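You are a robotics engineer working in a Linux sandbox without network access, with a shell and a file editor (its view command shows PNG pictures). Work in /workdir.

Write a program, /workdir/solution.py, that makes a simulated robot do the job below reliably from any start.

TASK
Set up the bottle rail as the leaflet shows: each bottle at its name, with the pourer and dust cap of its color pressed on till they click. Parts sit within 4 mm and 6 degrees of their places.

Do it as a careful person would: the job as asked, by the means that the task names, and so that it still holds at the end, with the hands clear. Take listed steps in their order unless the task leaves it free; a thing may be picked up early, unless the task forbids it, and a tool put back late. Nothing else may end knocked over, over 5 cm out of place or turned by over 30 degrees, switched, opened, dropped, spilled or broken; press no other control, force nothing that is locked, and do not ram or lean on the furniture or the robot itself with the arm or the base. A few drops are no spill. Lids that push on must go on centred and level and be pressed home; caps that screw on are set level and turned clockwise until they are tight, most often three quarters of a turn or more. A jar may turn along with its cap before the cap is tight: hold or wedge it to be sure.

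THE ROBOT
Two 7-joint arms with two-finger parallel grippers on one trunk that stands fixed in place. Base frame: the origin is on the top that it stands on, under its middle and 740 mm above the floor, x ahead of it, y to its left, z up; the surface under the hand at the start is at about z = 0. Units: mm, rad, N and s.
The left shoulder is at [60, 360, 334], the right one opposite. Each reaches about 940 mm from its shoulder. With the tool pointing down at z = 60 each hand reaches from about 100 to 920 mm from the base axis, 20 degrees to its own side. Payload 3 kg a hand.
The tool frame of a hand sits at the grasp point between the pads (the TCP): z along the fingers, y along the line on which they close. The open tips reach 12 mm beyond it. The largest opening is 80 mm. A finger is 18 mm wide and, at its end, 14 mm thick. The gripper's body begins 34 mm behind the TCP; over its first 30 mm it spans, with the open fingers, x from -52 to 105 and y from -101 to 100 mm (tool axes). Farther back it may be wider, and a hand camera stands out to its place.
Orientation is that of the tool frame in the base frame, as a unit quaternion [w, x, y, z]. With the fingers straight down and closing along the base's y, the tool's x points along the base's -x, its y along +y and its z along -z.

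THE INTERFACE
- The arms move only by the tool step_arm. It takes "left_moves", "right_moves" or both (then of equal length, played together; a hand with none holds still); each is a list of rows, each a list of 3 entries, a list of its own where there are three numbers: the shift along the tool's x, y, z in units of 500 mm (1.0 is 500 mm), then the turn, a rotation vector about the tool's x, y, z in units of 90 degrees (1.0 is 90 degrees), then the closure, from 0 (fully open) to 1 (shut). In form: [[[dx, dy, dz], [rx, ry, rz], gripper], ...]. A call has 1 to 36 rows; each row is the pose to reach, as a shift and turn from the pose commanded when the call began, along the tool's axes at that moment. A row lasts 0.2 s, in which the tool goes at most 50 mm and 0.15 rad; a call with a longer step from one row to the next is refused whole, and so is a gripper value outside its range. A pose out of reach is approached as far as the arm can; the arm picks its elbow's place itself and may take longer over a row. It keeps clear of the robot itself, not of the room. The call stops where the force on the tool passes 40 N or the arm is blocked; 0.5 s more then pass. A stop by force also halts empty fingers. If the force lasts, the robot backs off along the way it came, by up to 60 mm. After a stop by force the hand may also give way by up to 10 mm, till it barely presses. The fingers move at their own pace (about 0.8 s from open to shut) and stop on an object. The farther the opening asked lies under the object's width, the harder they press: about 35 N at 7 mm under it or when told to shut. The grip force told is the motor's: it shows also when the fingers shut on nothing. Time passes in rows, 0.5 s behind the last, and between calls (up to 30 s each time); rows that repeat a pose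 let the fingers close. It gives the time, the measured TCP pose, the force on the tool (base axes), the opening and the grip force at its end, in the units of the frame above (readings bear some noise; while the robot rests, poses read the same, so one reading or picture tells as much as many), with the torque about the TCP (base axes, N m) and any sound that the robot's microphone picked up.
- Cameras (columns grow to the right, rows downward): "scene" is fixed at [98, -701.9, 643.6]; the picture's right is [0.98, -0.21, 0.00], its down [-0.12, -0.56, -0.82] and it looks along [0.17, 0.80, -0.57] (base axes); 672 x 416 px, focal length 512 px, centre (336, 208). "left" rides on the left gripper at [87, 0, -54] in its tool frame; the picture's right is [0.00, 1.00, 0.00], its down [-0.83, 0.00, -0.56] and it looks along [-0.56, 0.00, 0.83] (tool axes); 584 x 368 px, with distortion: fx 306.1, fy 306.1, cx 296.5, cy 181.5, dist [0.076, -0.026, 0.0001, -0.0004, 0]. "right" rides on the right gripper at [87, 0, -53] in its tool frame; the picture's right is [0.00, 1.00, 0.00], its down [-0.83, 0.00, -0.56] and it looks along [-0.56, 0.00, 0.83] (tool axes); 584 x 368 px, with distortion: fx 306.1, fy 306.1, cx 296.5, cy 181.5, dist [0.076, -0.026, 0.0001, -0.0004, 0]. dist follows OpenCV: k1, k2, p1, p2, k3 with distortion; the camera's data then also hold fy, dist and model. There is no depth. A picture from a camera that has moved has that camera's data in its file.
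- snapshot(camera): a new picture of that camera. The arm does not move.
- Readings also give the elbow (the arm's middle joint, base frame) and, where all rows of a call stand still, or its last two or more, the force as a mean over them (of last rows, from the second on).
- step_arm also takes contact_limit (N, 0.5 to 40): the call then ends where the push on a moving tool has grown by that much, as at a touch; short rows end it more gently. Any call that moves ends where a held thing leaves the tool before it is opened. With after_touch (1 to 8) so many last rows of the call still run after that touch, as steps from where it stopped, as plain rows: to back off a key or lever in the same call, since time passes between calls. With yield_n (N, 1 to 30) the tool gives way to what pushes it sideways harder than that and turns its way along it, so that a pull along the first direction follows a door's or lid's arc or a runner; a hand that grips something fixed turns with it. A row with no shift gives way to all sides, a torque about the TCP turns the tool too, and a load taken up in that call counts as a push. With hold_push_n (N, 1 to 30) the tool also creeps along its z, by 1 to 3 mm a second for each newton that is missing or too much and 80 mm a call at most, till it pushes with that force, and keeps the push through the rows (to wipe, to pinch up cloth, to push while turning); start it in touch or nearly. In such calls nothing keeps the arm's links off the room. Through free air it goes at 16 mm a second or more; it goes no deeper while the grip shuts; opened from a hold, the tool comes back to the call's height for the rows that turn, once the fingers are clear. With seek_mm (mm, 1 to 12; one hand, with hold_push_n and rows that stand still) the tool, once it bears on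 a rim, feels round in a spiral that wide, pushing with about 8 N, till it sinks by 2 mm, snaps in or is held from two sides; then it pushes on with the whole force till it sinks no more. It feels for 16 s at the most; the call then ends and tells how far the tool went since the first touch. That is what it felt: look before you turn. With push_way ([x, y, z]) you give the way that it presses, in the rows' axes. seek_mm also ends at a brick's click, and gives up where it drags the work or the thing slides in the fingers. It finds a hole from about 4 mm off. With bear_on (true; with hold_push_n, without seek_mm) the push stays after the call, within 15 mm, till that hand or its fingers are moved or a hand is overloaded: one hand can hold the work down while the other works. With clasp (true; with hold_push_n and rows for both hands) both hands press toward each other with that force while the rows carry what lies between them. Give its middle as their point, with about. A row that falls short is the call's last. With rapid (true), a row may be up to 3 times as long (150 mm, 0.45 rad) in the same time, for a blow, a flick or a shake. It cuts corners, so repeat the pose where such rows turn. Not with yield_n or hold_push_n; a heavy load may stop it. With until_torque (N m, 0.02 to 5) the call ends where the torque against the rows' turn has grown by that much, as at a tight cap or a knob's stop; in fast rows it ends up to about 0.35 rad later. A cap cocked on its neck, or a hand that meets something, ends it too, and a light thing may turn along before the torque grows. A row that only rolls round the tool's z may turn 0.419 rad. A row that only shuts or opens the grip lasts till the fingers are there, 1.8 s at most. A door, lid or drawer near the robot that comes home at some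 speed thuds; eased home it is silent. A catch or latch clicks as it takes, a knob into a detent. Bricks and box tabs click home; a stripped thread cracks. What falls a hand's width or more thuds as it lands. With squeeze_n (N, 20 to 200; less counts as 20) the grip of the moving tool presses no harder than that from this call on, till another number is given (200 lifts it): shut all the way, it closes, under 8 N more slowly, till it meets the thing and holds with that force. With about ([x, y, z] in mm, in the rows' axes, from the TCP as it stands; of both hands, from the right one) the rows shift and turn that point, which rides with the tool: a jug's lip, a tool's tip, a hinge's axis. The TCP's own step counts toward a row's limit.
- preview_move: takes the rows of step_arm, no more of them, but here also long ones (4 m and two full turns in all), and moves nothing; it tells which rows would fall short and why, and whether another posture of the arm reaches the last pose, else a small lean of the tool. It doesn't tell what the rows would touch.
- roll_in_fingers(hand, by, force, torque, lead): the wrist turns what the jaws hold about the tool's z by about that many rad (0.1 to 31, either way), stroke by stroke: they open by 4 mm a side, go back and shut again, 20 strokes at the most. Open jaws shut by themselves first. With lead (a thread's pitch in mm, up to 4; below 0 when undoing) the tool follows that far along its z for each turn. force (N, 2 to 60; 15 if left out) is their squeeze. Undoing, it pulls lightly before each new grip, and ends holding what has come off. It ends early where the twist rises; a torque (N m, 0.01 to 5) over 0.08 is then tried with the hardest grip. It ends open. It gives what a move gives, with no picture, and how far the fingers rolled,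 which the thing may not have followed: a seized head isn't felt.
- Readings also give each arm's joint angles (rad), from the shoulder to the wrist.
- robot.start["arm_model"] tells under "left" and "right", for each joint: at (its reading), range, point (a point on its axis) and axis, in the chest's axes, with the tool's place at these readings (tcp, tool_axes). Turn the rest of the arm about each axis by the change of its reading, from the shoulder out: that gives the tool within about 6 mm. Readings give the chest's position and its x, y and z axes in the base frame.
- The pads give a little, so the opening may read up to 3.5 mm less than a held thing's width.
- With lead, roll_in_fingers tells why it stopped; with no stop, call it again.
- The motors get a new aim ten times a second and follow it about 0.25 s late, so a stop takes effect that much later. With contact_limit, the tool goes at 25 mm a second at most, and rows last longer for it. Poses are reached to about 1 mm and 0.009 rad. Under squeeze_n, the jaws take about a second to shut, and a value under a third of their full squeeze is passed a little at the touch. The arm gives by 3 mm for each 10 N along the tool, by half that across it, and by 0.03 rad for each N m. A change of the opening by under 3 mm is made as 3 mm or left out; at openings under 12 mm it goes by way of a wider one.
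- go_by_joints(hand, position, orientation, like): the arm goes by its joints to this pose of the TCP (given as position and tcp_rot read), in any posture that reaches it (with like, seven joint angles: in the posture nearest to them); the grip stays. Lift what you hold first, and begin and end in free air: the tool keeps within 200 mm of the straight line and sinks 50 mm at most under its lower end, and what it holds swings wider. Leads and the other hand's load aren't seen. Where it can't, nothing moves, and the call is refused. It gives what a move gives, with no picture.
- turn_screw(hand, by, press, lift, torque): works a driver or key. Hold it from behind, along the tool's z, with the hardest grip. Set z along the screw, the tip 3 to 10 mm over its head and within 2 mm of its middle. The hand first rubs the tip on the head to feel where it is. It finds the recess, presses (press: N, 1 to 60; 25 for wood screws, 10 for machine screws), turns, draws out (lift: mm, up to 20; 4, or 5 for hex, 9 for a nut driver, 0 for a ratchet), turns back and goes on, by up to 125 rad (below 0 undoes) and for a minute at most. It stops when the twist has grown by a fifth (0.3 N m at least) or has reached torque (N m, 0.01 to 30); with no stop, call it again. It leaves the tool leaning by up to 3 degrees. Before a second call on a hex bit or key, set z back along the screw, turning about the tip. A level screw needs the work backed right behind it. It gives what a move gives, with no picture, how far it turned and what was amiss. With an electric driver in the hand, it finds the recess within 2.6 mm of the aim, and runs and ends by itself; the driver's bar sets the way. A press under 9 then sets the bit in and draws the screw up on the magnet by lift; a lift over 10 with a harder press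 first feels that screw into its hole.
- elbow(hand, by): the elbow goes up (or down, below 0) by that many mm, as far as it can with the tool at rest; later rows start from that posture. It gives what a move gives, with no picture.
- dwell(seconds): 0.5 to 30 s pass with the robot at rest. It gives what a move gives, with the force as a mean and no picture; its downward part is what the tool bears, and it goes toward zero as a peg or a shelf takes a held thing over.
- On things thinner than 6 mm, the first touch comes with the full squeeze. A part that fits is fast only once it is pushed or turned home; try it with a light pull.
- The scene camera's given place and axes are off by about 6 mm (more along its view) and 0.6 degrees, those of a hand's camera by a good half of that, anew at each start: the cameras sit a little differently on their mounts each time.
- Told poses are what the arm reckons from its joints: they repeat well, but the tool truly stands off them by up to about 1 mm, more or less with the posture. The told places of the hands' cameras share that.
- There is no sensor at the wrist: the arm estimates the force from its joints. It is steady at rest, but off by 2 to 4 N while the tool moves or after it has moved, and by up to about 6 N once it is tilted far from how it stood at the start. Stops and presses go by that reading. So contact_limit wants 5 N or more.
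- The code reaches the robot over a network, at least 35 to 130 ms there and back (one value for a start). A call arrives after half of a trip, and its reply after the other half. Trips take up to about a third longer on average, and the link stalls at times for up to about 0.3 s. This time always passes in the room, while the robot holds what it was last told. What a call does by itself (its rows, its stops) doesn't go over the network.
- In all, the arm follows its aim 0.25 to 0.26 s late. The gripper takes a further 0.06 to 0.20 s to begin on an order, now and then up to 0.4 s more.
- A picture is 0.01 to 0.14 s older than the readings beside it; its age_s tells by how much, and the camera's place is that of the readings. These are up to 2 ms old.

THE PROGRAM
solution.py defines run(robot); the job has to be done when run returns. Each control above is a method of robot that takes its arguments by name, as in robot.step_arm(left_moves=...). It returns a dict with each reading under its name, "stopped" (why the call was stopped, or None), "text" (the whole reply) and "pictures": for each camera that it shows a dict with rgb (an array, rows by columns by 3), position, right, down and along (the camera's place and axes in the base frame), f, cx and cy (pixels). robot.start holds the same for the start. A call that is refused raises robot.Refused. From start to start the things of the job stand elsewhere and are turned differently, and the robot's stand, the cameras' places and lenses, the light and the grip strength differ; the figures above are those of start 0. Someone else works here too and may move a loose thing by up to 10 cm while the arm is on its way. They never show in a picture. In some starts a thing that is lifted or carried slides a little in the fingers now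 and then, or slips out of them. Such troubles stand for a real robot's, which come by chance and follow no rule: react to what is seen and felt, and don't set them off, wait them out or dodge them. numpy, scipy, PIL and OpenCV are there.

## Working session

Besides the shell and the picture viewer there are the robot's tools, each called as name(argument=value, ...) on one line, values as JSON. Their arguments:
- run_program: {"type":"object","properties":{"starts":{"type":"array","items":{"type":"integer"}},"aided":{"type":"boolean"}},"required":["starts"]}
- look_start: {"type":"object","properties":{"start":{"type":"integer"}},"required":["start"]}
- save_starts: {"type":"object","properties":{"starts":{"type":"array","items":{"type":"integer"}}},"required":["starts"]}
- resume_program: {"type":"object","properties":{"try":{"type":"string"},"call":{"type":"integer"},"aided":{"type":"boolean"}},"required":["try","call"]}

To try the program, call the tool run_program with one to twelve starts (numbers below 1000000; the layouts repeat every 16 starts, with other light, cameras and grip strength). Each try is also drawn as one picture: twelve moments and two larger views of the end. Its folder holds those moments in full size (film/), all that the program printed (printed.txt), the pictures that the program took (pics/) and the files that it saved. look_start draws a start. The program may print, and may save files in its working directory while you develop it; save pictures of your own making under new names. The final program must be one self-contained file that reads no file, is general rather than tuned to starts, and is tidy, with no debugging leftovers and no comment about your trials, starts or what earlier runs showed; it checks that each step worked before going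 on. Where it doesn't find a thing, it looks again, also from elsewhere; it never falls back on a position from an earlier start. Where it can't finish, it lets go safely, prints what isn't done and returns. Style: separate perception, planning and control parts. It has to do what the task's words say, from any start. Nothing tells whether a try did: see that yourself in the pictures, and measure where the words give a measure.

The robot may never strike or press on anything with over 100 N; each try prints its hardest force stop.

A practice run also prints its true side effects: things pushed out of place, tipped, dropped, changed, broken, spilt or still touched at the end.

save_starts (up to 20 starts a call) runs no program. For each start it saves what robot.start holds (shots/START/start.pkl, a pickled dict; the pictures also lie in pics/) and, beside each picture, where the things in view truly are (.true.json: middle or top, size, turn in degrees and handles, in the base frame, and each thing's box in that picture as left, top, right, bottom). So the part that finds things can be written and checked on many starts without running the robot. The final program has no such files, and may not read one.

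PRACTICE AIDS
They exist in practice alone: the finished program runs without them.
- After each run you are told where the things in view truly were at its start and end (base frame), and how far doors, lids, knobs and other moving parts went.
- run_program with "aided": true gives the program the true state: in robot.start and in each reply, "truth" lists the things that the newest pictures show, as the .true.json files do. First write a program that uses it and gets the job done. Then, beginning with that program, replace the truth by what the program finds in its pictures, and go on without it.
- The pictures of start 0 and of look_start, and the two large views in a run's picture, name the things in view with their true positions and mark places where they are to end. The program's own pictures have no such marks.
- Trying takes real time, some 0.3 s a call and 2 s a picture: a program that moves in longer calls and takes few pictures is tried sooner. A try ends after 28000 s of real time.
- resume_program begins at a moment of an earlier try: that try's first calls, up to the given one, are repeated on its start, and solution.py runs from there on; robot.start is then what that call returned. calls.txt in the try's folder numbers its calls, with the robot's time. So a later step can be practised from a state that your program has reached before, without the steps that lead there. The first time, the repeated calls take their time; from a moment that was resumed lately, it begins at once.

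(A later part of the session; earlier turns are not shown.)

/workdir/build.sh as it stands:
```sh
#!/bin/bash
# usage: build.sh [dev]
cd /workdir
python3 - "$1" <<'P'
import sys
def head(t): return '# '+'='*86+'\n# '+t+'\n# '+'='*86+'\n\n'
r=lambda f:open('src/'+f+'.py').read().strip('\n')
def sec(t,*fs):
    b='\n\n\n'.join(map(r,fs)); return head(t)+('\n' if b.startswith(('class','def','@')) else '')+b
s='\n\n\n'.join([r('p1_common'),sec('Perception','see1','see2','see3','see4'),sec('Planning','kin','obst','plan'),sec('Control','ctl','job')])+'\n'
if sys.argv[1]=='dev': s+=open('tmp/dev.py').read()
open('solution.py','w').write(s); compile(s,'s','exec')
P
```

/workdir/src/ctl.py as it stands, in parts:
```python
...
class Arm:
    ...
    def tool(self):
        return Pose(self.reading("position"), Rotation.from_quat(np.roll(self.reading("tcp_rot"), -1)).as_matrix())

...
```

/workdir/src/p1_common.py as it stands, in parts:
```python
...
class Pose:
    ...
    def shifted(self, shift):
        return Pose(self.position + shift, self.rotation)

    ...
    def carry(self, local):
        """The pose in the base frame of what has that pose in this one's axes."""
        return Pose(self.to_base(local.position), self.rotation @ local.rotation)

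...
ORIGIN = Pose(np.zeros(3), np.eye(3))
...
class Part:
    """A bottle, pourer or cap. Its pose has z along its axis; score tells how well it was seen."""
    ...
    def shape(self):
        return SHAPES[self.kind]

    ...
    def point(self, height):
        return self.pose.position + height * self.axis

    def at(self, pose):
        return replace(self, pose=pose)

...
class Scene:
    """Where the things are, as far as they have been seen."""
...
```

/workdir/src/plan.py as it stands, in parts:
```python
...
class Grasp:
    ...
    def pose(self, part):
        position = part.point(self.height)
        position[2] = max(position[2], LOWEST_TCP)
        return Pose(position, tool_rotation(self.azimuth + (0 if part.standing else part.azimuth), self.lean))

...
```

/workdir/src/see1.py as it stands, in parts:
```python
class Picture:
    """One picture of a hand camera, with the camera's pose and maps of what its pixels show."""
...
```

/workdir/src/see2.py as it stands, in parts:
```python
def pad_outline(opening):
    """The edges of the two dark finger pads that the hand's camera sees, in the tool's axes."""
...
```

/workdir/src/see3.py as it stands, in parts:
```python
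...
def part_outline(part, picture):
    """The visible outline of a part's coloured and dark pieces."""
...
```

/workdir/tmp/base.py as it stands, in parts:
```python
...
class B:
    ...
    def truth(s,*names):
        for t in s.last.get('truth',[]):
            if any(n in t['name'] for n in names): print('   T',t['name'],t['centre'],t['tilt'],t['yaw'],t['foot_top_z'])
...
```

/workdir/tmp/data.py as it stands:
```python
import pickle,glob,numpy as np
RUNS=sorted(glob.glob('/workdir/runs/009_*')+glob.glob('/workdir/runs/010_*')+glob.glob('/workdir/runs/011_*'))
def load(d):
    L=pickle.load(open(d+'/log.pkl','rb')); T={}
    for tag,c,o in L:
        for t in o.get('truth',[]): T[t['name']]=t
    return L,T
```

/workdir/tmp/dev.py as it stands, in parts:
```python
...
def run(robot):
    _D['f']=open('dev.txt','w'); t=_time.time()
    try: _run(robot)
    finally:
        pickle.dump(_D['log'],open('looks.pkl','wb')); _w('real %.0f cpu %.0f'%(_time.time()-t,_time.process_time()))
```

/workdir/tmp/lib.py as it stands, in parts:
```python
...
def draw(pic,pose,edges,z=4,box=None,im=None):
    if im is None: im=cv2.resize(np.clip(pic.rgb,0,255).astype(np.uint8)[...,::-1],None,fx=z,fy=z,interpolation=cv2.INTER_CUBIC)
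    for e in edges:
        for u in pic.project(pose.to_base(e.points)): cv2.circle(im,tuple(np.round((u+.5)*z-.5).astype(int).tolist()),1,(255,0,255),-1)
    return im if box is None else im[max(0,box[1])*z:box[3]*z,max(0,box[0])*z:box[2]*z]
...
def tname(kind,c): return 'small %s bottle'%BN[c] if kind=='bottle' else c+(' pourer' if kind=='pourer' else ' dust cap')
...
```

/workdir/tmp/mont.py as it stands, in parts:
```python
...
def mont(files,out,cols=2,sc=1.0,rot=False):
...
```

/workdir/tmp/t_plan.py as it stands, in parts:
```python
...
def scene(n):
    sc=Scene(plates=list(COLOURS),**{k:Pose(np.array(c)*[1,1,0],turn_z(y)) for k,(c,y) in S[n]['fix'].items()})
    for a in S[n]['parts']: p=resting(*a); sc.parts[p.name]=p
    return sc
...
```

```bash
sleep 45; cd /workdir; tail -7 tmp/plan.out
```

```text
 8  |bp HARD None [ 477. -234.] r a210 l0 h30 c4.6 -> [ 575. -387.] 2s+1s |rpR l-15 s77 h51 o28 c3.4 w1  |bcR l-15 s79 h19 o35 c3.4 w2 |yc HARD None [  92. -217.] l a225 l15 h19 c3.0 -> [405. 287.] 3s+3s |rc HARD None [395. -82.] r a180 l-35 h19 c1.0 -> [ 587. -405.] 3s+2s |gc HARD None [ 210. -314.] l a0 l15 h19 c0.8 -> [ 283. -338.] 2s+8s  55s
 9   |bc HARD None [  88. -224.] l a0 l15 h19 c2.1 -> [ 182. -180.] 2s+4s  41s
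10    47s
11  |yp HARD 4.9 [391. -81.] r a165 l0 h38 c2.0 -> [ 545. -282.] 3s+4s  |ycL l15 s-79 h19 o35 c3.6 w3  56s
12   |gcL l-15 s79 h19 o35 c3.3 w2  44s
13   |yc HARD None [ 200. -162.] l a0 l0 h19 c1.1 -> [ 185. -173.] 5s+18s |rc HARD None [316. -94.] r a345 l15 h19 c2.7 -> [ 224. -196.] 2s+10s  71s
14 |bbL l45 s45 h143 o47 c3.3 w2   |bcL l0 s94 h19 o35 c3.8 w2 |yc HARD None [210.  72.] l a165 l-35 h19 c1.6 -> [197.  -1.] 4s+3s  54s
```

run_program(starts=[3], aided=true)

```text
start 3: the program crashed; ended at 64 s after 29 calls; force stops 0; side effects: none; picture: runs/013_start3/film.png
truly, at the start (base frame, mm): bottle rail middle [334.0, 199.0, 25.0], turned -51.0 degrees; small light rum bottle middle [210.0, 485.0, 78.0], turned 52.0 degrees; small gold rum bottle middle [314.0, 492.0, 78.0], turned 158.0 degrees; small dark rum bottle middle [266.0, 395.0, 78.0], turned 155.0 degrees; small lime juice bottle middle [431.0, 504.0, 78.0], turned 161.0 degrees; blue pourer middle [418.0, -95.0, 42.0], turned -84.0 degrees; blue dust cap middle [303.0, -273.0, 8.0], turned 57.0 degrees; yellow pourer middle [408.0, 4.0, 42.0], turned -84.0 degrees; yellow dust cap middle [204.0, -143.0, 8.0], turned 144.0 degrees; red pourer middle [505.0, -119.0, 19.0], turned 68.0 degrees; red dust cap middle [332.0, -53.0, 8.0], turned -140.0 degrees; green pourer middle [413.0, -45.0, 42.0], turned -84.0 degrees; green dust cap middle [267.0, -74.0, 8.0], turned -157.0 degrees; leaflet middle [612.0, 176.0, 133.0], turned -99.0 degrees; drying block middle [416.0, -70.0, 14.0], turned -84.0 degrees
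truly, at the end (base frame, mm): bottle rail middle [334.0, 199.0, 25.0], turned -51.0 degrees; small light rum bottle middle [210.0, 485.0, 78.0], turned 52.0 degrees; small gold rum bottle middle [314.0, 492.0, 78.0], turned 158.0 degrees; small dark rum bottle middle [266.0, 395.0, 78.0], turned 155.0 degrees; small lime juice bottle middle [431.0, 504.0, 78.0], turned 161.0 degrees; blue pourer middle [418.0, -95.0, 42.0], turned -84.0 degrees; blue dust cap middle [303.0, -273.0, 8.0], turned 57.0 degrees; yellow pourer middle [408.0, 4.0, 42.0], turned -84.0 degrees; red pourer middle [505.0, -119.0, 19.0], turned 68.0 degrees; red dust cap middle [332.0, -53.0, 8.0], turned -140.0 degrees; green pourer middle [413.0, -45.0, 42.0], turned -84.0 degrees; green dust cap middle [267.0, -74.0, 8.0], turned -157.0 degrees; leaflet middle [612.0, 176.0, 133.0], turned -99.0 degrees
Traceback (most recent call last):
  File "solution.py", line 1901, in run
    try: _run(robot)
         ~~~~^^^^^^^
  File "solution.py", line 1823, in run
    job.set_all(kind)
    ~~~~~~~~~~~^^^^^^
  File "solution.py", line 1809, in set_all
    self.handle(*choice)
    ~~~~~~~~~~~^^^^^^^^^
  File "solution.py", line 1775, in handle
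    part = self.take(arm, part, visit)
  File "solution.py", line 1654, in take
    seen = self.sight(arm, part)
  File "solution.py", line 1635, in sight
    found = find_parts([arm.look()], self.scene, self.loose(), within=170)
  File "solution.py", line 1872, in g
    r=f(*a,**k); _w(name,show(r,*a)); return r
  File "solution.py", line 776, in find_parts
    if known and picture.shows(known.middle):
                 ~~~~~~~~~~~~~^^^^^^^^^^^^^^
  File "solution.py", line 347, in shows
    return self.sample("open", self.project(points)) > 0.99
           ~~~~~~~~~~~^^^^^^^^^^^^^^^^^^^^^^^^^^^^^^
  File "solution.py", line 342, in sample
    return map_coordinates(self.maps[name], [pixels[..., 1], pixels[..., 0]], order=1,
RuntimeError: input and output rank must be > 0
```

```bash
cd /workdir; wc -l solution.py; cut -c1-190 runs/013_start3/dev.txt; sed -i 's/if known and picture.shows(known.middle):/if known and picture.shows([known.middle])[0]:/' src/see4.py; ./build.sh dev
```

```text
1903 solution.py
  0    0 calibrate_mount 0.97 [ 89.4  -0.5 -55. ]
  0    0 calibrate_mount 0.98 [ 90.    1.  -56.8]
  1    2   st r 4  [580.2, -98.4, 420.1] F [0.3, 1.4, -0.2] w 80.0 0.1 [ 0.37  0.06  0.1   1.77 -0.01  1.31  0.47] 
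  2    3   st l 3  [451.1, 297.3, 420.2] F [0.3, 0.8, -1.2] w 80.0 0.0 [ 0.1  -0.52  0.05  2.36  0.03  1.3   0.13] 
  3    5   gj l [330. 560. 444.] dq 0.72 dt 2.1 off 0.01 [-0.62 -0.71 -0.01  2.44 -0.01  1.42 -0.13] 
  4    7   gj r [ 331. -300.  376.] dq 0.65 dt 1.9 off 0.00 [ 0.26 -0.5  -0.1   2.42  0.06  1.77  0.19] 
  7   11   gj r [341.   0. 376.] dq 0.48 dt 2.5 off 0.07 [ 0.48 -0.06  0.25  2.01  0.39  1.62  0.67] 
 10   14   gj r [ 455. -143.  417.] dq 0.31 dt 2.2 off 0.04 [ 0.33 -0.19  0.08  2.04  0.2   1.55  0.36] 
 13   18   gj r [ 330. -560.  444.] dq 0.95 dt 3.2 off 0.00 [-0.62 -0.71 -0.01  2.43 -0.01  1.42 -0.13] 
 14   20   gj l [336. 229. 464.] dq 0.75 dt 2.1 off 0.00 [ 0.12 -0.45  0.15  2.15  0.21  1.98  0.28] 
 17   23   gj l [457. 310. 457.] dq 0.23 dt 1.4 off 0.02 [-0.1  -0.28  0.16  2.01  0.11  1.75  0.04] 
 20   26   gj l [336. 479. 464.] dq 0.32 dt 2.2 off 0.01 [-0.22 -0.45 -0.05  2.16 -0.17  1.98 -0.28] 
 22   27 find_fixture rail 0.75 [335.5 200.1   0. ]
 22   27 find_fixture leaflet 0.70 [614.1 176.    0. ]
 22   27 find_fixture block 0.87 [417.1 -69.7   0. ]
 22   27 find_parts 
            blue cap 0.94 err [ 1.7  0.6 -0.1] tilt 94/94 yaw 58/57
            red cap 0.92 err [1.9 0.4 0.1] tilt 94/94 yaw -140/-140
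            green cap 0.90 err [1.1 0.4 0.1] tilt 94/94 yaw -158/-157
            blue pourer 0.86 err [ 2.   0.1 -0.1] tilt 0/0
            green pourer 0.84 err [ 2.  -0.2 -0.1] tilt 0/0
            yellow cap 0.83 err [1.5 0.5 0. ] tilt 94/94 yaw 145/144
            green bottle 0.82 err [ 0.2  1.9 -0.4] tilt 0/0
            red pourer 0.81 err [ 1.7  1.2 -0.1] tilt 68/70
            yellow pourer 0.80 err [ 2.  1. -0.] tilt 0/0
            yellow bottle 0.77 err [ 0.2  2.2 -0.5] tilt 0/0
            blue bottle 0.76 err [-0.7  1.  -0.4] tilt 0/0
            red bottle 0.75 err [-0.   0.5 -0.4] tilt 0/0
 23   38   gj l [263.  90. 255.] dq 1.17 dt 10.9 off 0.05 [ 0.95 -0.15  0.08  2.42 -0.18  1.47  0.74] 
 25   39 measure_rail 0.76 n256 shift [-1.53 -0.64  0.  ] true [334.0, 199.0, 25.0] got [334.  199.5   0. ]
 25   39 
==== choose left green bottle [431. 506.  68.]  az 60 lean 0 h 143 open 48 cost 0.5 cpu 19
 26   61   gj l [431. 506. 238.] dq 1.32 dt 21.7 off 0.01 [-0.37 -0.31 -0.    2.67  0.    0.79  0.67] 
 27   63   st l 1  [430.8, 505.8, 238.4] F [1.4, -1.3, -0.9] w 49.9 0.1 [-0.37 -0.31 -0.    2.67 -0.    0.78  0.67] 
 29   64 real 86 cpu 28
```

run_program(starts=[3], aided=true)

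```text
start 3: the program crashed; ended at 591 s after 346 calls; force stops 2, the hardest at 48 N; side effects: sr bottle red is still touched; sr cap red is still touched; picture: runs/014_start3/film.png
truly, at the start (base frame, mm): bottle rail middle [334.0, 199.0, 25.0], turned -51.0 degrees; small light rum bottle middle [210.0, 485.0, 78.0], turned 52.0 degrees; small gold rum bottle middle [314.0, 492.0, 78.0], turned 158.0 degrees; small dark rum bottle middle [266.0, 395.0, 78.0], turned 155.0 degrees; small lime juice bottle middle [431.0, 504.0, 78.0], turned 161.0 degrees; blue pourer middle [418.0, -95.0, 42.0], turned -84.0 degrees; blue dust cap middle [303.0, -273.0, 8.0], turned 57.0 degrees; yellow pourer middle [408.0, 4.0, 42.0], turned -84.0 degrees; yellow dust cap middle [204.0, -143.0, 8.0], turned 144.0 degrees; red pourer middle [505.0, -119.0, 19.0], turned 68.0 degrees; red dust cap middle [332.0, -53.0, 8.0], turned -140.0 degrees; green pourer middle [413.0, -45.0, 42.0], turned -84.0 degrees; green dust cap middle [267.0, -74.0, 8.0], turned -157.0 degrees; leaflet middle [612.0, 176.0, 133.0], turned -99.0 degrees; drying block middle [416.0, -70.0, 14.0], turned -84.0 degrees
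truly, at the end (base frame, mm): bottle rail middle [334.0, 199.0, 25.0], turned -51.0 degrees; small light rum bottle middle [210.0, 485.0, 78.0], turned 52.0 degrees; small gold rum bottle middle [312.0, 227.0, 86.0], turned 97.0 degrees; small dark rum bottle middle [356.0, 168.0, 86.0], turned 179.0 degrees; small lime juice bottle middle [405.0, 112.0, 86.0], turned 101.0 degrees; blue pourer middle [418.0, -95.0, 42.0], turned -84.0 degrees; blue dust cap middle [303.0, -273.0, 8.0], turned 57.0 degrees; yellow pourer middle [312.0, 227.0, 177.0], turned -64.0 degrees; red pourer middle [356.0, 168.0, 177.0], turned -146.0 degrees; red dust cap middle [355.0, 168.0, 226.0], turned 18.0 degrees; green pourer middle [405.0, 112.0, 177.0], turned -51.0 degrees; green dust cap middle [267.0, -74.0, 8.0], turned -157.0 degrees; leaflet middle [612.0, 176.0, 133.0], turned -99.0 degrees; drying block middle [416.0, -71.0, 14.0], turned -84.0 degrees
The green bottle is in place.
The yellow bottle is in place.
The red bottle is in place.
Trying again: the blue bottle is not where it was.
Trying again: the blue bottle is not where it was.
Trying again: the blue bottle is not where it was.
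Trying again: the blue bottle is not where it was.
No arm can get at the remaining bottles.
Trying again: the left arm stopped short.
Trying again: the right arm stopped short.
Trying again: the red pourer does not go home.
Trying again: the right arm stopped short.
Trying again: the red cap cannot be put down.
Traceback (most recent call last):
  File "solution.py", line 1901, in run
    try: _run(robot)
         ~~~~^^^^^^^
  File "solution.py", line 1823, in run
    job.set_all(kind)
    ~~~~~~~~~~~^^^^^^
  File "solution.py", line 1804, in set_all
    choice = self.choose([self.scene.parts[f"{colour} {kind}"] for colour in self.pending(kind)])
                          ~~~~~~~~~~~~~~~~^^^^^^^^^^^^^^^^^^^^
KeyError: 'red cap'
```

```bash
cd /workdir; cat > tmp/show.sh <<'E'
#!/bin/bash
# show.sh run from to : dev log without joint angles and neighbour lists
awk -v a=$2 -v b=$3 '{n=$1+0; if ($1 ~ /^[0-9]+$/) c=n; if (c>=a && c<=b) print}' /workdir/runs/$1/dev.txt | grep -v '^            ' | sed -E 's/ \[[- 0-9.]{30,}\] ?/ /; s/stopped in row/row/; s/\((left|right) hand\): //; s/the force on the tool changed by as much as was asked.*/limit/' | cut -c1-${4:-170}
E
chmod +x tmp/show.sh; tmp/show.sh 014_start3 26 140
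```

```text
 26   68   gj l [431. 506. 238.] dq 1.31 dt 26.0 off 0.01 
 27   70   st l 1  [431.4, 506.1, 237.8] F [0.9, -0.1, -1.6] w 49.9 0.0 
 29   71 find_parts 
 30   72   st l 2  [432.7, 505.9, 180.8] F [1.3, 0.4, -0.2] w 49.9 0.0 
 33   75   st l 1  [432.5, 505.8, 181.0] F [1.3, 0.5, -0.2] w 47.2 0.1 
 34   76   st l 1  [432.4, 505.8, 173.5] F [0.6, -1.1, -0.1] w 47.2 0.1 
 35   78   st l 4 8.0 [432.5, 506.1, 143.0] F [0.8, 0.1, -0.6] w 47.2 0.1 
 35   78 take_hold 0.87 err [ 1.8  2.3 -0.2] tilt 0/0
 36   79   st l 1  [432.4, 506.1, 142.9] F [0.5, 0.5, -0.6] w 26.5 26.3 
 37   82   st l 8  [432.1, 506.1, 338.7] F [0.6, 0.3, -3.3] w 26.5 26.1 
 38   85   gj l [404. 114. 296.] dq 0.84 dt 3.1 off 0.00 
 40   86 measure_held green bottle 0.78 shift [ 0.5  0.3 -0.9] turn 0.4 err [ 2.5 -0.4  1.2] tilt 0/0
 41   88   st l 5  [405.4, 114.2, 203.7] F [1.3, 0.7, -3.5] w 26.5 26.0 
 43   89 measure_held green bottle 0.79 shift [0.  0.1 0. ] turn 0.1 err [ 2.4 -0.4  0.7] tilt 0/0
 43   89 measure_rail 0.84 n91 shift [ 0.25 -1.23 -0.  ] true [334.0, 199.0, 25.0] got [334.4 198.3   0. ]
 44   90   st l 1  [405.3, 112.5, 204.0] F [0.8, 0.4, -4.2] w 26.5 25.5 
 44   90 push_home goal [405.7 112.4 149.9] slant 1
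 45   92   st l 8 8.0 [406.2, 112.4, 185.7] F [1.5, -0.3, -2.9] w 26.5 26.3  STOP row 4 limit
 46   92   st l 1  [404.8, 112.8, 204.4] F [1.1, -0.3, -4.2] w 26.5 25.4 
 47   94   st l 2  [404.7, 112.8, 204.1] F [1.2, -0.2, -4.1] w 26.5 26.4 
 49   95 measure_held green bottle 0.80 shift [ 0.6 -0.   0. ] turn 0.3 err [ 2.6 -0.8  0.9] tilt 0/1
 49   95 measure_rail 0.84 n88 shift [ 0.16 -0.03 -0.  ] true [334.0, 199.0, 25.0] got [334.5 198.2   0. ]
 50   96   st l 1  [404.7, 112.8, 204.1] F [1.2, -0.3, -4.2] w 26.5 25.9 
 50   96 push_home goal [405.7 112.3 149.9] slant 0
 51   98   st l 8 8.0 [405.4, 112.2, 185.7] F [2.4, 0.3, -2.5] w 26.5 25.8  STOP row 4 limit
 52   98   st l 1  [404.8, 112.8, 203.8] F [1.3, 0.3, -4.2] w 26.5 25.7 
 53   99   st l 2  [404.9, 112.8, 203.6] F [1.3, 0.2, -3.9] w 26.5 26.4 
 55  100 measure_held green bottle 0.80 shift [ 0.1  0.  -0. ] turn 0.0 err [ 2.5 -0.7  1.4] tilt 0/1
 55  100 measure_rail 0.83 n87 shift [-0.19  0.29  0.  ] true [334.0, 199.0, 25.0] got [334.3 198.5   0. ]
 56  102   st l 1  [408.4, 113.0, 203.7] F [0.2, 0.4, -3.8] w 26.5 26.2 
 56  102 push_home goal [408.6 112.6 149.8] slant 0
 57  105   st l 8 8.0 [409.0, 113.2, 151.1] F [1.5, -0.1, -1.8] w 26.1 25.8  STOP row 8 limit
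 58  106   st l 1  [409.0, 113.2, 151.1] F [1.3, 0.0, 0.5] w 48.4 0.1 
 59  107   st l 2  [407.9, 112.9, 180.8] F [1.0, 0.4, -1.7] w 48.4 0.1 
 61  108 measure_seated green bottle 0.83 shift [ 2.  -0.5  0.2] err [ 2.4 -1.  -0.3] tilt 0/0
 62  110   st l 4  [404.9, 112.2, 295.2] F [0.5, 0.2, -0.5] w 48.4 0.0 
 62  110 
==== choose left yellow bottle [315. 494.  68.]  az 30 lean -30 h 143 open 48 cost 1.0 cpu 23
 63  135   gj l [357. 517. 225.] dq 0.79 dt 25.4 off 0.01 
 64  136   st l 1  [356.7, 517.2, 225.3] F [3.0, 1.1, -1.0] w 48.4 0.1 
 66  137 find_parts 
 67  138   st l 2  [331.7, 502.4, 175.7] F [3.6, 1.5, -0.3] w 48.4 0.1 
 70  141   st l 1  [331.6, 502.4, 176.0] F [3.5, 1.5, 0.0] w 48.4 0.1 
 71  141   st l 1  [328.9, 500.4, 168.9] F [2.9, 1.3, -0.2] w 48.4 0.1 
 72  143   st l 4 8.0 [315.8, 492.9, 142.9] F [3.7, 1.8, 0.0] w 48.4 0.1 
 72  143 take_hold 0.68 err [ 1.5  1.  -0.5] tilt 0/0
 73  144   st l 1  [315.8, 493.1, 143.9] F [2.6, 1.6, 3.1] w 26.5 26.0 
 74  147   st l 8  [315.5, 492.7, 338.1] F [3.9, 1.7, -3.5] w 26.1 26.3 
 75  150   gj l [311. 227. 296.] dq 0.72 dt 3.0 off 0.01 
 77  151 measure_held yellow bottle 0.73 shift [-0.6 -0.2  2.8] turn 0.6 err [ 0.3 -0.4 -0.8] tilt 1/0
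 78  153   st l 4  [310.2, 227.9, 207.4] F [1.2, 0.8, -2.2] w 26.1 25.4 
 80  154 measure_held yellow bottle 0.75 shift [-0.2  0.1  0.1] turn 0.0 err [ 0.2 -0.4 -0.6] tilt 0/1
 80  154 measure_rail 0.83 n93 shift [-0.19  0.6  -0.  ] true [334.0, 199.0, 25.0] got [334.1 199.1   0. ]
 81  155   st l 1  [310.2, 227.9, 207.7] F [1.0, 0.8, -2.1] w 26.1 26.0 
 81  155 push_home goal [310.6 228.3 153.8] slant 30
 82  158   st l 8 8.0 [310.7, 228.1, 153.2] F [1.2, 1.9, -2.8] w 26.1 26.0  STOP row 8 limit
 83  160   st l 1  [310.7, 228.1, 153.1] F [1.3, 1.9, -0.2] w 49.1 0.1 
 84  160   st l 2  [310.3, 228.2, 182.9] F [1.9, 1.4, -1.9] w 49.1 0.0 
 86  162 measure_seated yellow bottle 0.72 shift [-0.2 -0.2  0.1] err [-0.4 -0.3 -0.4] tilt 0/0
 87  163   st l 4  [310.3, 229.0, 298.3] F [1.1, 1.2, -0.9] w 49.1 0.1 
 87  163 
==== choose left red bottle [267. 394.  68.]  az 200 lean 45 h 143 open 48 cost 1.7 cpu 23
 88  191   gj l [331. 417. 210.] dq 2.98 dt 28.0 off 0.11 
 89  192   st l 1  [330.6, 417.0, 209.9] F [3.5, 1.6, -0.4] w 49.1 0.1 
 91  193 find_parts 
 92  195   st l 3  [286.4, 404.9, 169.9] F [3.7, 2.2, 0.4] w 49.1 0.0 
 95  197   st l 1  [285.6, 404.1, 170.1] F [3.5, 2.1, 0.7] w 49.1 0.1 
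 96  198   st l 1  [281.3, 402.4, 166.4] F [4.3, 3.2, 0.0] w 49.1 0.0 
 97  200   st l 4 8.0 [261.9, 395.3, 144.6] F [3.3, 2.2, 0.3] w 49.1 0.0 
 97  200 take_hold 0.41 err [-4.1  0.1  1.3] tilt 0/0
 98  201   st l 1  [261.9, 395.3, 144.7] F [3.5, 1.5, 0.3] w 26.9 25.5 
 99  203   st l 8  [261.3, 394.9, 339.4] F [4.4, 2.3, -2.9] w 26.9 25.7 
100  205   gj l [416. 272. 320.] dq 0.46 dt 2.2 off 0.02 
101  207   gj l [358. 170. 296.] dq 0.78 dt 2.1 off 0.02 
103  208 measure_held red bottle 0.71 shift [ 0.4 -0.2 -2.7] turn 0.1 err [-2.3  1.2  2.8] tilt 0/0
104  210   st l 5  [355.8, 169.9, 203.0] F [4.1, 1.8, -3.6] w 26.5 26.2 
106  212 measure_held red bottle 0.73 shift [ 0.1 -0.1 -0.1] turn 0.1 err [-2.1  0.4  3.7] tilt 0/0
106  212 measure_rail 0.00 n0 shift [0. 0. 0.] true [334.0, 199.0, 25.0] got [334.1 199.1   0. ]
107  213   st l 1  [355.8, 169.9, 203.3] F [4.3, 2.0, -3.8] w 26.5 25.8 
107  213 push_home goal [356.1 169.2 149.2] slant 45
108  216   st l 8 8.0 [355.9, 168.7, 152.5] F [3.4, 2.0, -1.6] w 26.5 25.5  STOP row 8 limit
109  217   st l 1  [356.0, 168.8, 152.4] F [3.8, 2.2, 0.4] w 47.6 0.1 
110  218   st l 2  [356.2, 169.4, 182.2] F [3.5, 0.8, -0.2] w 47.6 0.1 
112  219 measure_seated red bottle 0.43 shift [-2.2  1.2  2.1] err [-2.8  0.6  1.6] tilt 0/0
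113  221   st l 4  [354.9, 170.3, 294.6] F [3.7, 2.5, -0.4] w 47.6 0.0 
113  221 
==== choose left blue bottle [210. 485.  68.]  az 220 lean 60 h 143 open 48 cost 1.7 cpu 6
114  230   gj l [273. 537. 241.] dq 0.90 dt 8.8 off 0.13 
115  231   st l 2  [272.9, 537.1, 189.8] F [5.0, 3.1, 1.4] w 47.6 0.0 
116  232   st l 1  [272.9, 537.1, 190.1] F [4.6, 2.6, 1.3] w 50.7 0.2 
118  233 find_parts 
118  233 MISHAP the blue bottle is not where it was
119  238   gj l [277. 463. 339.] dq 2.60 dt 4.7 off 0.01 
120  239   st l 1  [277.7, 462.7, 339.1] F [2.2, 1.6, -1.3] w 79.6 0.0 
122  240 find_parts 
122  240 
==== choose left blue bottle [210. 485.  68.]  az 210 lean 60 h 143 open 48 cost 1.8 cpu 7
123  252   gj l [281. 526. 241.] dq 2.57 dt 12.0 off 0.15 
124  253   st l 2  [280.9, 526.2, 190.3] F [3.6, 3.5, 0.8] w 79.6 0.0 
125  255   st l 1  [280.7, 526.1, 190.4] F [3.5, 3.4, 0.7] w 49.5 0.0 
127  256 find_parts 
127  256 MISHAP the blue bottle is not where it was
128  261   gj l [283. 484. 339.] dq 2.88 dt 5.0 off 0.01 
129  262   st l 1  [283.5, 484.5, 338.8] F [2.6, 1.8, -1.0] w 79.6 0.1 
131  263 find_parts 
131  263 
==== choose left blue bottle [210. 485.  68.]  az 210 lean 60 h 143 open 48 cost 1.8 cpu 10
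132  278   gj l [281. 526. 241.] dq 2.90 dt 14.5 off 0.17 
133  279   st l 2  [280.9, 526.6, 190.4] F [4.3, 2.2, 0.9] w 79.6 0.0 
134  280   st l 1  [280.9, 526.6, 190.6] F [4.3, 2.2, 0.9] w 49.5 0.1 
136  281 find_parts 
136  281 MISHAP the blue bottle is not where it was
137  286   gj l [277. 463. 339.] dq 2.58 dt 4.6 off 0.00 
138  287   st l 1  [277.1, 463.1, 339.7] F [1.5, 1.5, -1.9] w 79.6 0.1 
140  288 find_parts 
140  288 
==== choose left blue bottle [210. 485.  68.]  az 210 lean 60 h 143 open 48 cost 1.8 cpu 9
```

```bash
cd /workdir; tmp/show.sh 014_start3 150 400 150 | grep -v "find_parts" | cut -c1-150 | grep -v "st [lr] 1  " | head -190
```

```text
150  327   gj l [415. -45. 240.] dq 1.08 dt 14.3 off 0.01 
151  328   st l 4  [415.1, -45.2, 139.6] F [1.6, 0.9, -0.3] w 79.6 0.0 
155  332   st l 2  [413.0, -46.0, 83.3] F [0.3, 0.2, -0.6] w 49.5 0.0 
160  337   st l 4 8.0 [412.9, -46.3, 44.3] F [0.4, 1.0, -0.2] w 49.5 0.1 
160  337 take_hold 0.69 err [-0.  -1.1 -0.5] tilt 0/0
162  341   st l 10  [412.2, -46.1, 289.4] F [0.6, 0.1, -1.4] w 28.1 25.9 
163  343   gj l [406. 112. 325.] dq 0.38 dt 2.3 off 0.02 
165  345 measure_held green pourer 0.80 shift [-2.2 -0.2  1.3] turn 2.6 err [ 0.7 -0.1 -1.1] tilt 3/0
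166  346   st l 5  [405.7, 112.4, 214.6] F [1.1, -0.4, -0.2] w 28.1 26.1 
168  348 measure_held green pourer 0.81 shift [ 0.2  0.1 -0.2] turn 0.3 err [ 0.8 -1.1 -0.8] tilt 0/3
168  348 measure_seated green bottle 0.87 shift [-0.5 -0.1 -0.2] err [ 1.9 -1.1 -0.4] tilt 0/0
169  349 push_home goal [405.5 112.1 180.8] slant 3
170  350   st l 4 8.0 [405.5, 112.2, 183.4] F [0.6, 1.2, -1.7] w 28.1 26.0 
171  352   st l 2 22.0 [407.0, 111.0, 180.2] F [-0.5, 2.9, 15.6] w 28.1 26.1  HEARD snap
173  354   st l 2  [405.9, 112.5, 203.1] F [1.9, 0.9, -1.9] w 49.1 0.1 
173  354 MISHAP the left arm stopped short
173  354 
==== choose right yellow pourer [408.   4.  35.]  az 50 lean 15 h 38 open 50 cost 1.1 cpu 12
174  369   gj l [330. 560. 444.] dq 1.19 dt 15.0 off 0.01 
175  372   gj r [392. -15. 237.] dq 1.04 dt 2.5 off 0.01 
176  373   st r 4  [391.4, -15.6, 137.0] F [1.2, -0.1, 2.1] w 80.0 0.1 
180  377   st r 2  [401.7, -4.3, 81.6] F [1.9, -0.7, 1.3] w 49.9 0.0 
184  381   st r 4 8.0 [408.6, 2.6, 45.2] F [1.9, 0.5, 2.1] w 49.9 0.0 
184  381 take_hold 0.60 err [ 0.1 -1.6 -0.2] tilt 0/0
186  385   st r 10  [407.7, 2.7, 290.0] F [1.1, -0.4, 0.0] w 28.1 25.9 
187  388   gj r [311. 228. 325.] dq 0.72 dt 2.8 off 0.01 
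189  389 measure_held yellow pourer 0.83 shift [-2.9 -0.1  0.1] turn 2.7 err [-0.3 -3.4  0. ] tilt 3/0
190  391   st r 5  [309.9, 227.0, 212.2] F [1.8, 0.5, 1.0] w 28.1 25.8 
192  392 measure_held yellow pourer 0.90 shift [ 0.2  0.  -0.3] turn 0.1 err [-0.7 -3.   0.2] tilt 0/3
192  392 measure_seated yellow bottle 0.80 shift [ 0.6  0.3 -0.3] err [ 0.2 -0.1 -0.7] tilt 0/0
193  393 push_home goal [311.  227.7 179.2] slant 12
194  395   st r 4 8.0 [310.8, 227.6, 181.9] F [1.4, -0.4, 2.5] w 28.1 25.4 
195  396   st r 2 22.0 [311.9, 229.7, 180.5] F [1.2, -1.6, 16.5] w 28.1 25.2  HEARD snap
197  399   st r 2  [311.2, 228.1, 200.7] F [1.6, -0.7, 0.5] w 49.1 0.1 
197  399 MISHAP the right arm stopped short
197  399 
==== choose right red pourer [ 504. -113.   16.]  az 0 lean -30 h 38 open 49 cost 2.7 cpu 3
198  404   gj r [ 519. -139.  307.] dq 1.09 dt 5.1 off 0.03 
199  405   gj r [ 504. -170.  252.] dq 0.25 dt 1.2 off 0.01 
200  407   st r 5  [503.6, -170.1, 102.1] F [2.0, 0.5, 2.7] w 49.1 0.1 
203  409   st r 2  [509.8, -141.4, 52.8] F [2.8, 0.9, 3.0] w 49.1 0.1 
207  413   st r 4 8.0 [508.1, -122.2, 20.3] F [2.3, -0.6, 2.6] w 49.1 0.1 
207  413 take_hold 0.82 err [ 3.4 -0.4  0. ] tilt 67/70
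209  417   st r 10  [509.9, -170.2, 252.6] F [2.8, 0.4, 1.7] w 28.5 26.5 
210  419   gj r [ 544. -205.  322.] dq 0.62 dt 2.1 off 0.03 
211  421   gj r [355. 172. 327.] dq 0.83 dt 2.3 off 0.18 
213  422 measure_held red pourer 0.55 shift [ 0.3 -0.1  0.7] turn 1.5 err [ 0.7  0.3 -0.7] tilt 2/3
214  424   st r 5  [353.9, 171.4, 216.1] F [2.4, -1.9, 2.7] w 28.5 25.7 
216  426 measure_held red pourer 0.55 shift [-0.  -0.4  0.1] turn 0.8 err [ 0.8 -0.4 -0.7] tilt 1/2
216  426 measure_seated red bottle 0.57 shift [ 1.9 -2.4 -0.1] err [-0.9 -1.8  1.5] tilt 0/0
217  427 push_home goal [354.  170.6 182.7] slant 39
218  428   st r 4 8.0 [354.2, 171.1, 201.6] F [2.2, -1.1, 3.1] w 28.5 26.0  STOP row 4 limit
220  430   st r 2  [353.4, 170.2, 214.8] F [1.7, -0.7, 2.1] w 28.5 25.9 
222  432 measure_held red pourer 0.50 shift [ 0.  -0.3  0.1] turn 1.2 err [ 1.7  0.7 -0.9] tilt 1/2
222  432 measure_seated red bottle 0.61 shift [ 1.8 -2.1 -0.1] err [-1.  -2.5  1.5] tilt 0/0
223  433 push_home goal [355.2 167.9 182.6] slant 40
224  434   st r 4 8.0 [355.2, 168.2, 201.6] F [2.1, -1.3, 3.0] w 28.5 26.0  STOP row 4 limit
226  436   st r 2  [355.0, 167.2, 215.2] F [1.4, -1.1, 1.8] w 28.5 25.6 
228  438 measure_held red pourer 0.54 shift [ 0.8  0.2 -1.2] turn 0.8 err [ 0.6 -0.  -0.3] tilt 1/3
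228  438 measure_seated red bottle 0.62 shift [ 0.2 -0.1 -0.2] err [-1.8 -2.7  1.3] tilt 0/0
229  439 push_home goal [359.2 168.5 182. ] slant 41
230  441   st r 4 8.0 [359.0, 168.4, 185.6] F [3.2, -0.7, 4.1] w 28.5 25.8 
231  442   st r 2 22.0 [359.8, 168.4, 184.3] F [4.7, -4.7, 24.1] w 28.1 26.0 
232  443   st r 2 32.0 [360.1, 168.2, 183.8] F [2.1, -1.8, 4.7] w 28.5 26.4  STOP row 2 the force on the tool passed its limit at 41 N (the readings a
233  444   st r 2  [358.9, 168.9, 215.0] F [1.7, -1.7, 2.0] w 28.5 26.2 
234  445   st r 2  [356.8, 168.8, 214.9] F [2.0, -2.2, 2.4] w 28.5 26.2 
236  446 measure_held red pourer 0.52 shift [-0.1  0.2  0. ] turn 0.5 err [ 0.5 -0.5 -0.3] tilt 1/2
236  446 measure_seated red bottle 0.64 shift [ 1.3 -1.5 -0.2] err [-0.5 -1.2  1.1] tilt 0/0
237  448 push_home goal [357.5 170.1 181.7] slant 40
238  449   st r 4 8.0 [357.9, 170.1, 186.2] F [3.9, -2.2, 4.4] w 28.5 26.1 
239  450   st r 2 22.0 [358.7, 170.0, 185.3] F [4.8, -5.1, 24.2] w 28.1 26.0 
240  452   st r 2 32.0 [358.4, 170.3, 185.8] F [1.5, -3.6, 7.9] w 28.5 26.2  STOP row 2 the force on the tool passed its limit at 48 N (the readings a
242  454   st r 2  [357.7, 167.2, 213.7] F [2.3, -1.0, 2.6] w 28.5 26.0 
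244  455 measure_held red pourer 0.58 shift [-0.1  0.1 -0. ] turn 0.4 err [ 0.2 -1.  -0. ] tilt 0/2
244  455 measure_seated red bottle 0.63 shift [-0.5  0.3 -0.3] err [-0.1 -1.9  0.8] tilt 0/0
245  456 push_home goal [354.1 167.5 181.4] slant 40
246  458   st r 4 8.0 [353.7, 168.4, 201.3] F [1.8, -1.6, 3.4] w 28.5 25.8  STOP row 3 limit
248  459   st r 2  [357.5, 167.2, 214.7] F [1.5, -1.4, 2.5] w 28.5 26.7 
250  461 measure_held red pourer 0.53 shift [ 0.3  0.1 -0.3] turn 0.5 err [ 0.6 -0.6 -0.8] tilt 1/4
250  461 measure_seated red bottle 0.65 shift [ 0.3  0.1 -0.2] err [ 0.2 -1.8  0.6] tilt 0/0
251  462 push_home goal [357.4 164.8 181.1] slant 40
252  463   st r 4 8.0 [357.9, 165.2, 201.4] F [3.2, -0.7, 3.9] w 28.5 26.3  STOP row 3 limit
254  465   st r 3  [357.5, 166.5, 275.9] F [2.3, -0.5, 1.9] w 28.5 26.3 
254  465 MISHAP the red pourer does not go home
255  468   gj r [ 566. -101.  361.] dq 0.54 dt 2.6 off 0.04 
256  471   gj r [ 509. -122.  316.] dq 1.21 dt 3.2 off 0.02 
257  473   st r 7  [509.0, -121.4, 116.4] F [2.6, 0.1, 3.1] w 28.5 25.9 
258  474   st r 3  [509.6, -121.9, 51.2] F [3.2, -1.2, 2.4] w 28.5 26.4 
259  476   st r 4 8.0 [509.2, -122.5, 20.7] F [2.7, 0.4, 1.9] w 28.5 25.8 
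261  480   st r 10  [508.5, -122.2, 316.0] F [2.6, -0.1, 1.3] w 49.1 0.0 
261  480 
==== choose right red pourer [ 508. -113.   16.]  az 0 lean -30 h 38 open 49 cost 2.4 cpu 2
262  483   gj r [ 511. -170.  253.] dq 0.26 dt 3.2 off 0.03 
263  485   st r 5  [511.3, -170.1, 102.6] F [2.2, -0.5, 2.4] w 49.1 0.1 
265  486   (truth moved) red pourer [357.0, 167.0, 211.0] -> [508.0, -119.0, 19.0] 70
266  487   st r 2  [512.6, -141.1, 52.6] F [2.2, -0.9, 1.0] w 49.1 0.1 
270  491   st r 4 8.0 [511.8, -122.7, 20.2] F [3.0, 0.3, 1.7] w 49.1 0.1 
270  491 take_hold 0.83 err [ 3.6 -0.8  0. ] tilt 67/70
272  495   st r 10  [514.5, -170.3, 252.6] F [2.3, 0.7, 2.1] w 28.1 26.1 
273  498   gj r [492.  22. 368.] dq 1.13 dt 2.8 off 0.05 
274  499   gj r [358. 168. 326.] dq 0.33 dt 1.2 off 0.05 
276  500 measure_held red pourer 0.52 shift [ 0.5 -0.2  0.9] turn 1.8 err [ 0.8 -0.1 -0. ] tilt 2/3
277  502   st r 5  [357.6, 167.7, 215.2] F [1.8, -1.3, 2.2] w 28.1 26.0 
279  503 measure_held red pourer 0.50 shift [-0.5 -0.1  0.8] turn 1.1 err [ 2.   0.7 -1.3] tilt 1/2
279  503 measure_seated red bottle 0.70 shift [ 0.4  0.7 -0.1] err [ 0.6 -1.1  0.5] tilt 0/0
280  505 push_home goal [356.5 166.8 182.1] slant 40
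281  506   st r 4 8.0 [357.0, 166.6, 185.1] F [1.5, -0.6, 2.6] w 28.1 25.8 
282  508   st r 2 22.0 [357.4, 167.5, 181.2] F [3.7, -0.7, 16.8] w 28.1 26.1  HEARD snap
284  510   st r 2  [356.7, 166.9, 203.7] F [2.2, -1.2, 2.5] w 49.1 0.0 
284  510 MISHAP the right arm stopped short
284  510 
==== choose left red cap [332. -54.   8.]  az 0 lean -15 h 19 open 36 cost 1.6 cpu 11
285  524   gj r [ 537. -424.  408.] dq 1.14 dt 13.8 off 0.01 
286  526   gj r [ 330. -560.  444.] dq 0.79 dt 2.7 off 0.00 
287  528   gj l [408. 495. 433.] dq 0.50 dt 1.6 off 0.00 
288  531   gj l [311. -73. 257.] dq 1.02 dt 2.8 off 0.08 
289  532   st l 5  [310.7, -72.6, 107.3] F [0.2, 0.2, 0.4] w 49.1 0.0 
292  535   st l 2  [320.0, -60.5, 52.2] F [-0.8, 1.1, -1.2] w 49.1 0.0 
297  540   st l 4 8.0 [328.3, -54.2, 15.7] F [-1.2, 0.4, -0.5] w 36.3 0.1 
297  540 take_hold 0.89 err [-1.1  1.1 -0.3] tilt 94/94 yaw -140/-140
299  544   st l 9  [309.5, -69.2, 257.4] F [0.0, 0.4, -1.5] w 12.5 2.6 
300  547   gj l [465. 172. 356.] dq 0.83 dt 2.7 off 0.01 
301  548   gj l [364. 175. 299.] dq 0.63 dt 1.7 off 0.14 
303  550 measure_held red cap 0.43 shift [-3.4 -1.6  1.6] turn 3.3 err [-3.8 -0.3  3.9] tilt 3/2
304  551   st l 3  [366.3, 176.6, 240.0] F [4.2, 3.3, 1.3] w 12.1 3.4 
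306  552 measure_held red cap 0.43 shift [ 3.7  0.8 -8. ] turn 35.6 err [-3.6 -1.5 -1.7] tilt 36/4 yaw -131/14
306  552 measure_seated red pourer 0.61 shift [-3.4  1.  -0.1] err [-1.8  0.9  0.7] tilt 0/0
307  555   st l 8  [363.3, 179.2, 237.6] F [4.9, 4.4, 2.7] w 12.1 2.5 
309  556 measure_held red cap 0.62 shift [-16.1   0.3   1.1] turn 8.9 err [ 1.   5.5 15.9] tilt 9/38
309  556 measure_seated red pourer 0.39 shift [ 0.2  0.4 -0.4] err [-0.6  2.2  0.3] tilt 0/0
310  558   st l 3  [359.8, 174.0, 223.5] F [3.0, 4.0, 1.3] w 12.5 3.1 
312  559 measure_held red cap 0.52 shift [ 0.2 -0.3 -0.9] turn 1.5 err [ 0.3  4.5 15.8] tilt 2/35
312  559 measure_seated red pourer 0.24 shift [1.6 2.  2.6] err [-0.2  2.9  3.3] tilt 0/0
313  560 push_home goal [359.3 173.8 184.5] slant 107
314  562   st l 5 8.0 [359.5, 173.9, 220.5] F [2.9, 3.8, 0.7] w 14.0 6.6  STOP row 2 limit
316  563   st l 2  [359.5, 173.9, 223.9] F [3.1, 4.1, 0.7] w 14.0 7.0 
318  564 measure_held red cap 0.54 shift [ 0.5 -0.1 -0.2] turn 0.7 err [ 0.1  5.1 14.7] tilt 0/40
318  564 measure_seated red pourer 0.27 shift [0.4 0.7 0. ] err [-1.4  2.6  0.7] tilt 0/0
319  566 push_home goal [359.3 173.7 185.1] slant 107
320  567   st l 5 8.0 [359.4, 173.5, 218.2] F [3.0, 4.9, 0.6] w 14.0 7.2  STOP row 2 limit
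322  569   st l 2  [359.5, 173.7, 224.6] F [3.7, 4.7, 0.6] w 14.0 6.7 
324  570 measure_held red cap 0.53 shift [0.6 0.  0.5] turn 0.6 err [ 0.8  5.5 13.1] tilt 1/44
324  570 measure_seated red pourer 0.22 shift [0.9 1.4 2.8] err [-0.9  3.3  3.5] tilt 0/0
325  571 push_home goal [362.7 174.3 185.6] slant 106
326  573   st l 5 8.0 [361.7, 174.1, 212.2] F [2.5, 4.0, 2.6] w 13.7 6.6  STOP row 3 limit
328  575   st l 2  [360.4, 175.1, 225.2] F [2.7, 3.5, 0.5] w 13.7 7.3 
330  576 measure_held red cap 0.59 shift [-0.6  0.1 -0.9] turn 3.9 err [ 0.6  5.3 11.6] tilt 4/42
330  576 measure_seated red pourer 0.30 shift [0.7 1.1 2. ] err [-1.1  3.   2.7] tilt 0/0
331  577 push_home goal [358.9 176.6 184.9] slant 110
332  578   st l 5 8.0 [360.8, 177.4, 222.2] F [3.9, 4.5, 2.0] w 13.7 6.7  STOP row 2 limit
334  580   st l 2  [359.2, 174.0, 224.9] F [4.9, 7.6, 4.1] w 13.7 6.7 
336  581 measure_held red cap 0.70 shift [ 1.2 -0.   1.2] turn 3.8 err [ 1.5  5.9 11.1] tilt 4/46
336  581 measure_seated red pourer 0.16 shift [ 0.   1.6 -1. ] err [ 2.2  9.5 -1.3] tilt 0/3
337  583 push_home goal [356.9 174.7 186.1] slant 106
338  584   st l 5 8.0 [355.9, 174.9, 221.5] F [3.2, 3.6, 1.2] w 13.7 7.3  STOP row 2 limit
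340  586   st l 2  [359.9, 173.8, 225.7] F [3.0, 4.3, 1.0] w 13.7 7.0 
342  587 measure_held red cap 0.53 shift [-0.7  0.2 -2.2] turn 5.1 err [ 1.6  5.9 11.6] tilt 5/43
342  587 measure_seated red pourer 0.27 shift [0.2 2.1 2.4] err [-0.7  2.9  3.1] tilt 0/0
343  588   st l 2  [360.0, 173.8, 226.9] F [5.3, 7.6, 9.1] w 13.7 6.9 
345  589 measure_held red cap 0.65 shift [-8.6 -0.   4.2] turn 1.2 err [ 1.   5.4 20.3] tilt 2/47
345  589 measure_seated red pourer 0.28 shift [-2.6 -1.3  0.6] err [-0.4  2.6  1.3] tilt 0/2
346  591   st l 2  [361.8, 176.1, 220.8] F [8.8, 13.2, 21.0] w 14.0 7.1 
346  591 MISHAP the left arm stopped short
346  591 MISHAP the red cap cannot be put down
346  591 real 868 cpu 174
```

```bash
cd /workdir/tmp; cat >> lib.py <<'E'
def looks(run):
    out={}
    for e in pickle.load(open('/workdir/runs/%s/looks.pkl'%run,'rb')):
        p=Picture(dict(rgb=e['rgb'],f=e['focal'][0],fy=e['focal'][1],cx=e['centre'][0],cy=e['centre'][1],dist=e['dist']),Pose(*e['camera']),Pose(*e['tool']),e['opening'])
        P=lambda a:a and Part(a[0],a[1],Pose(*a[2]),a[3])
        p.n,p.hand,p.by,p.truth,p.held,p.seated,p.run=e['n'],e['hand'],e['by'],e['truth'],P(e['held']),e['seated'],run
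        p.scene=Scene(plates=e['plates'],parts={P(a).name:P(a) for a in e['parts']},**{k:v and Pose(*v) for k,v in e['fix'].items()}); out[p.n]=p
    return out
def snapto(part,pic):
    """the part moved to its true centre"""
    t=pic.truth[tname(part.kind,part.colour)]; return part.at(part.pose.shifted(np.array(t['centre'])-part.point(part.shape.length/2)))
def overlay(pic,parts,z=2,pads=True):
    im=draw(pic,ORIGIN,[],z)
    if pads: im=draw(pic,pic.tool,pad_outline(pic.opening),z,im=im)
    for p in parts: im=draw(pic,p.pose,part_outline(p,pic),z,im=im)
    cv2.putText(im,'%s %s'%(pic.run[:3],pic.n),(5,25),0,.8,(255,255,255),2); return im
E
cat > v.py <<'E'
from lib import *
L=looks('014_start3'); ims=[]
for n,name in ((32,'green bottle'),(40,None),(94,'red bottle'),(118,'blue bottle'),(205,'red pourer'),(216,'red bottle'),(303,None),(306,'red pourer')):
    p=L[n]; parts=[]
    if name: parts.append(snapto(p.scene.parts[name],p))
    if p.held: parts.append(snapto(p.held.at(p.tool.carry(p.held.pose)),p))
    ims.append(overlay(p,parts))
mont(ims[:4],'m.png',2,.9); mont(ims[4:],'m2.png',2,.9)
E
python3 v.py
```

```text
(no output)
```

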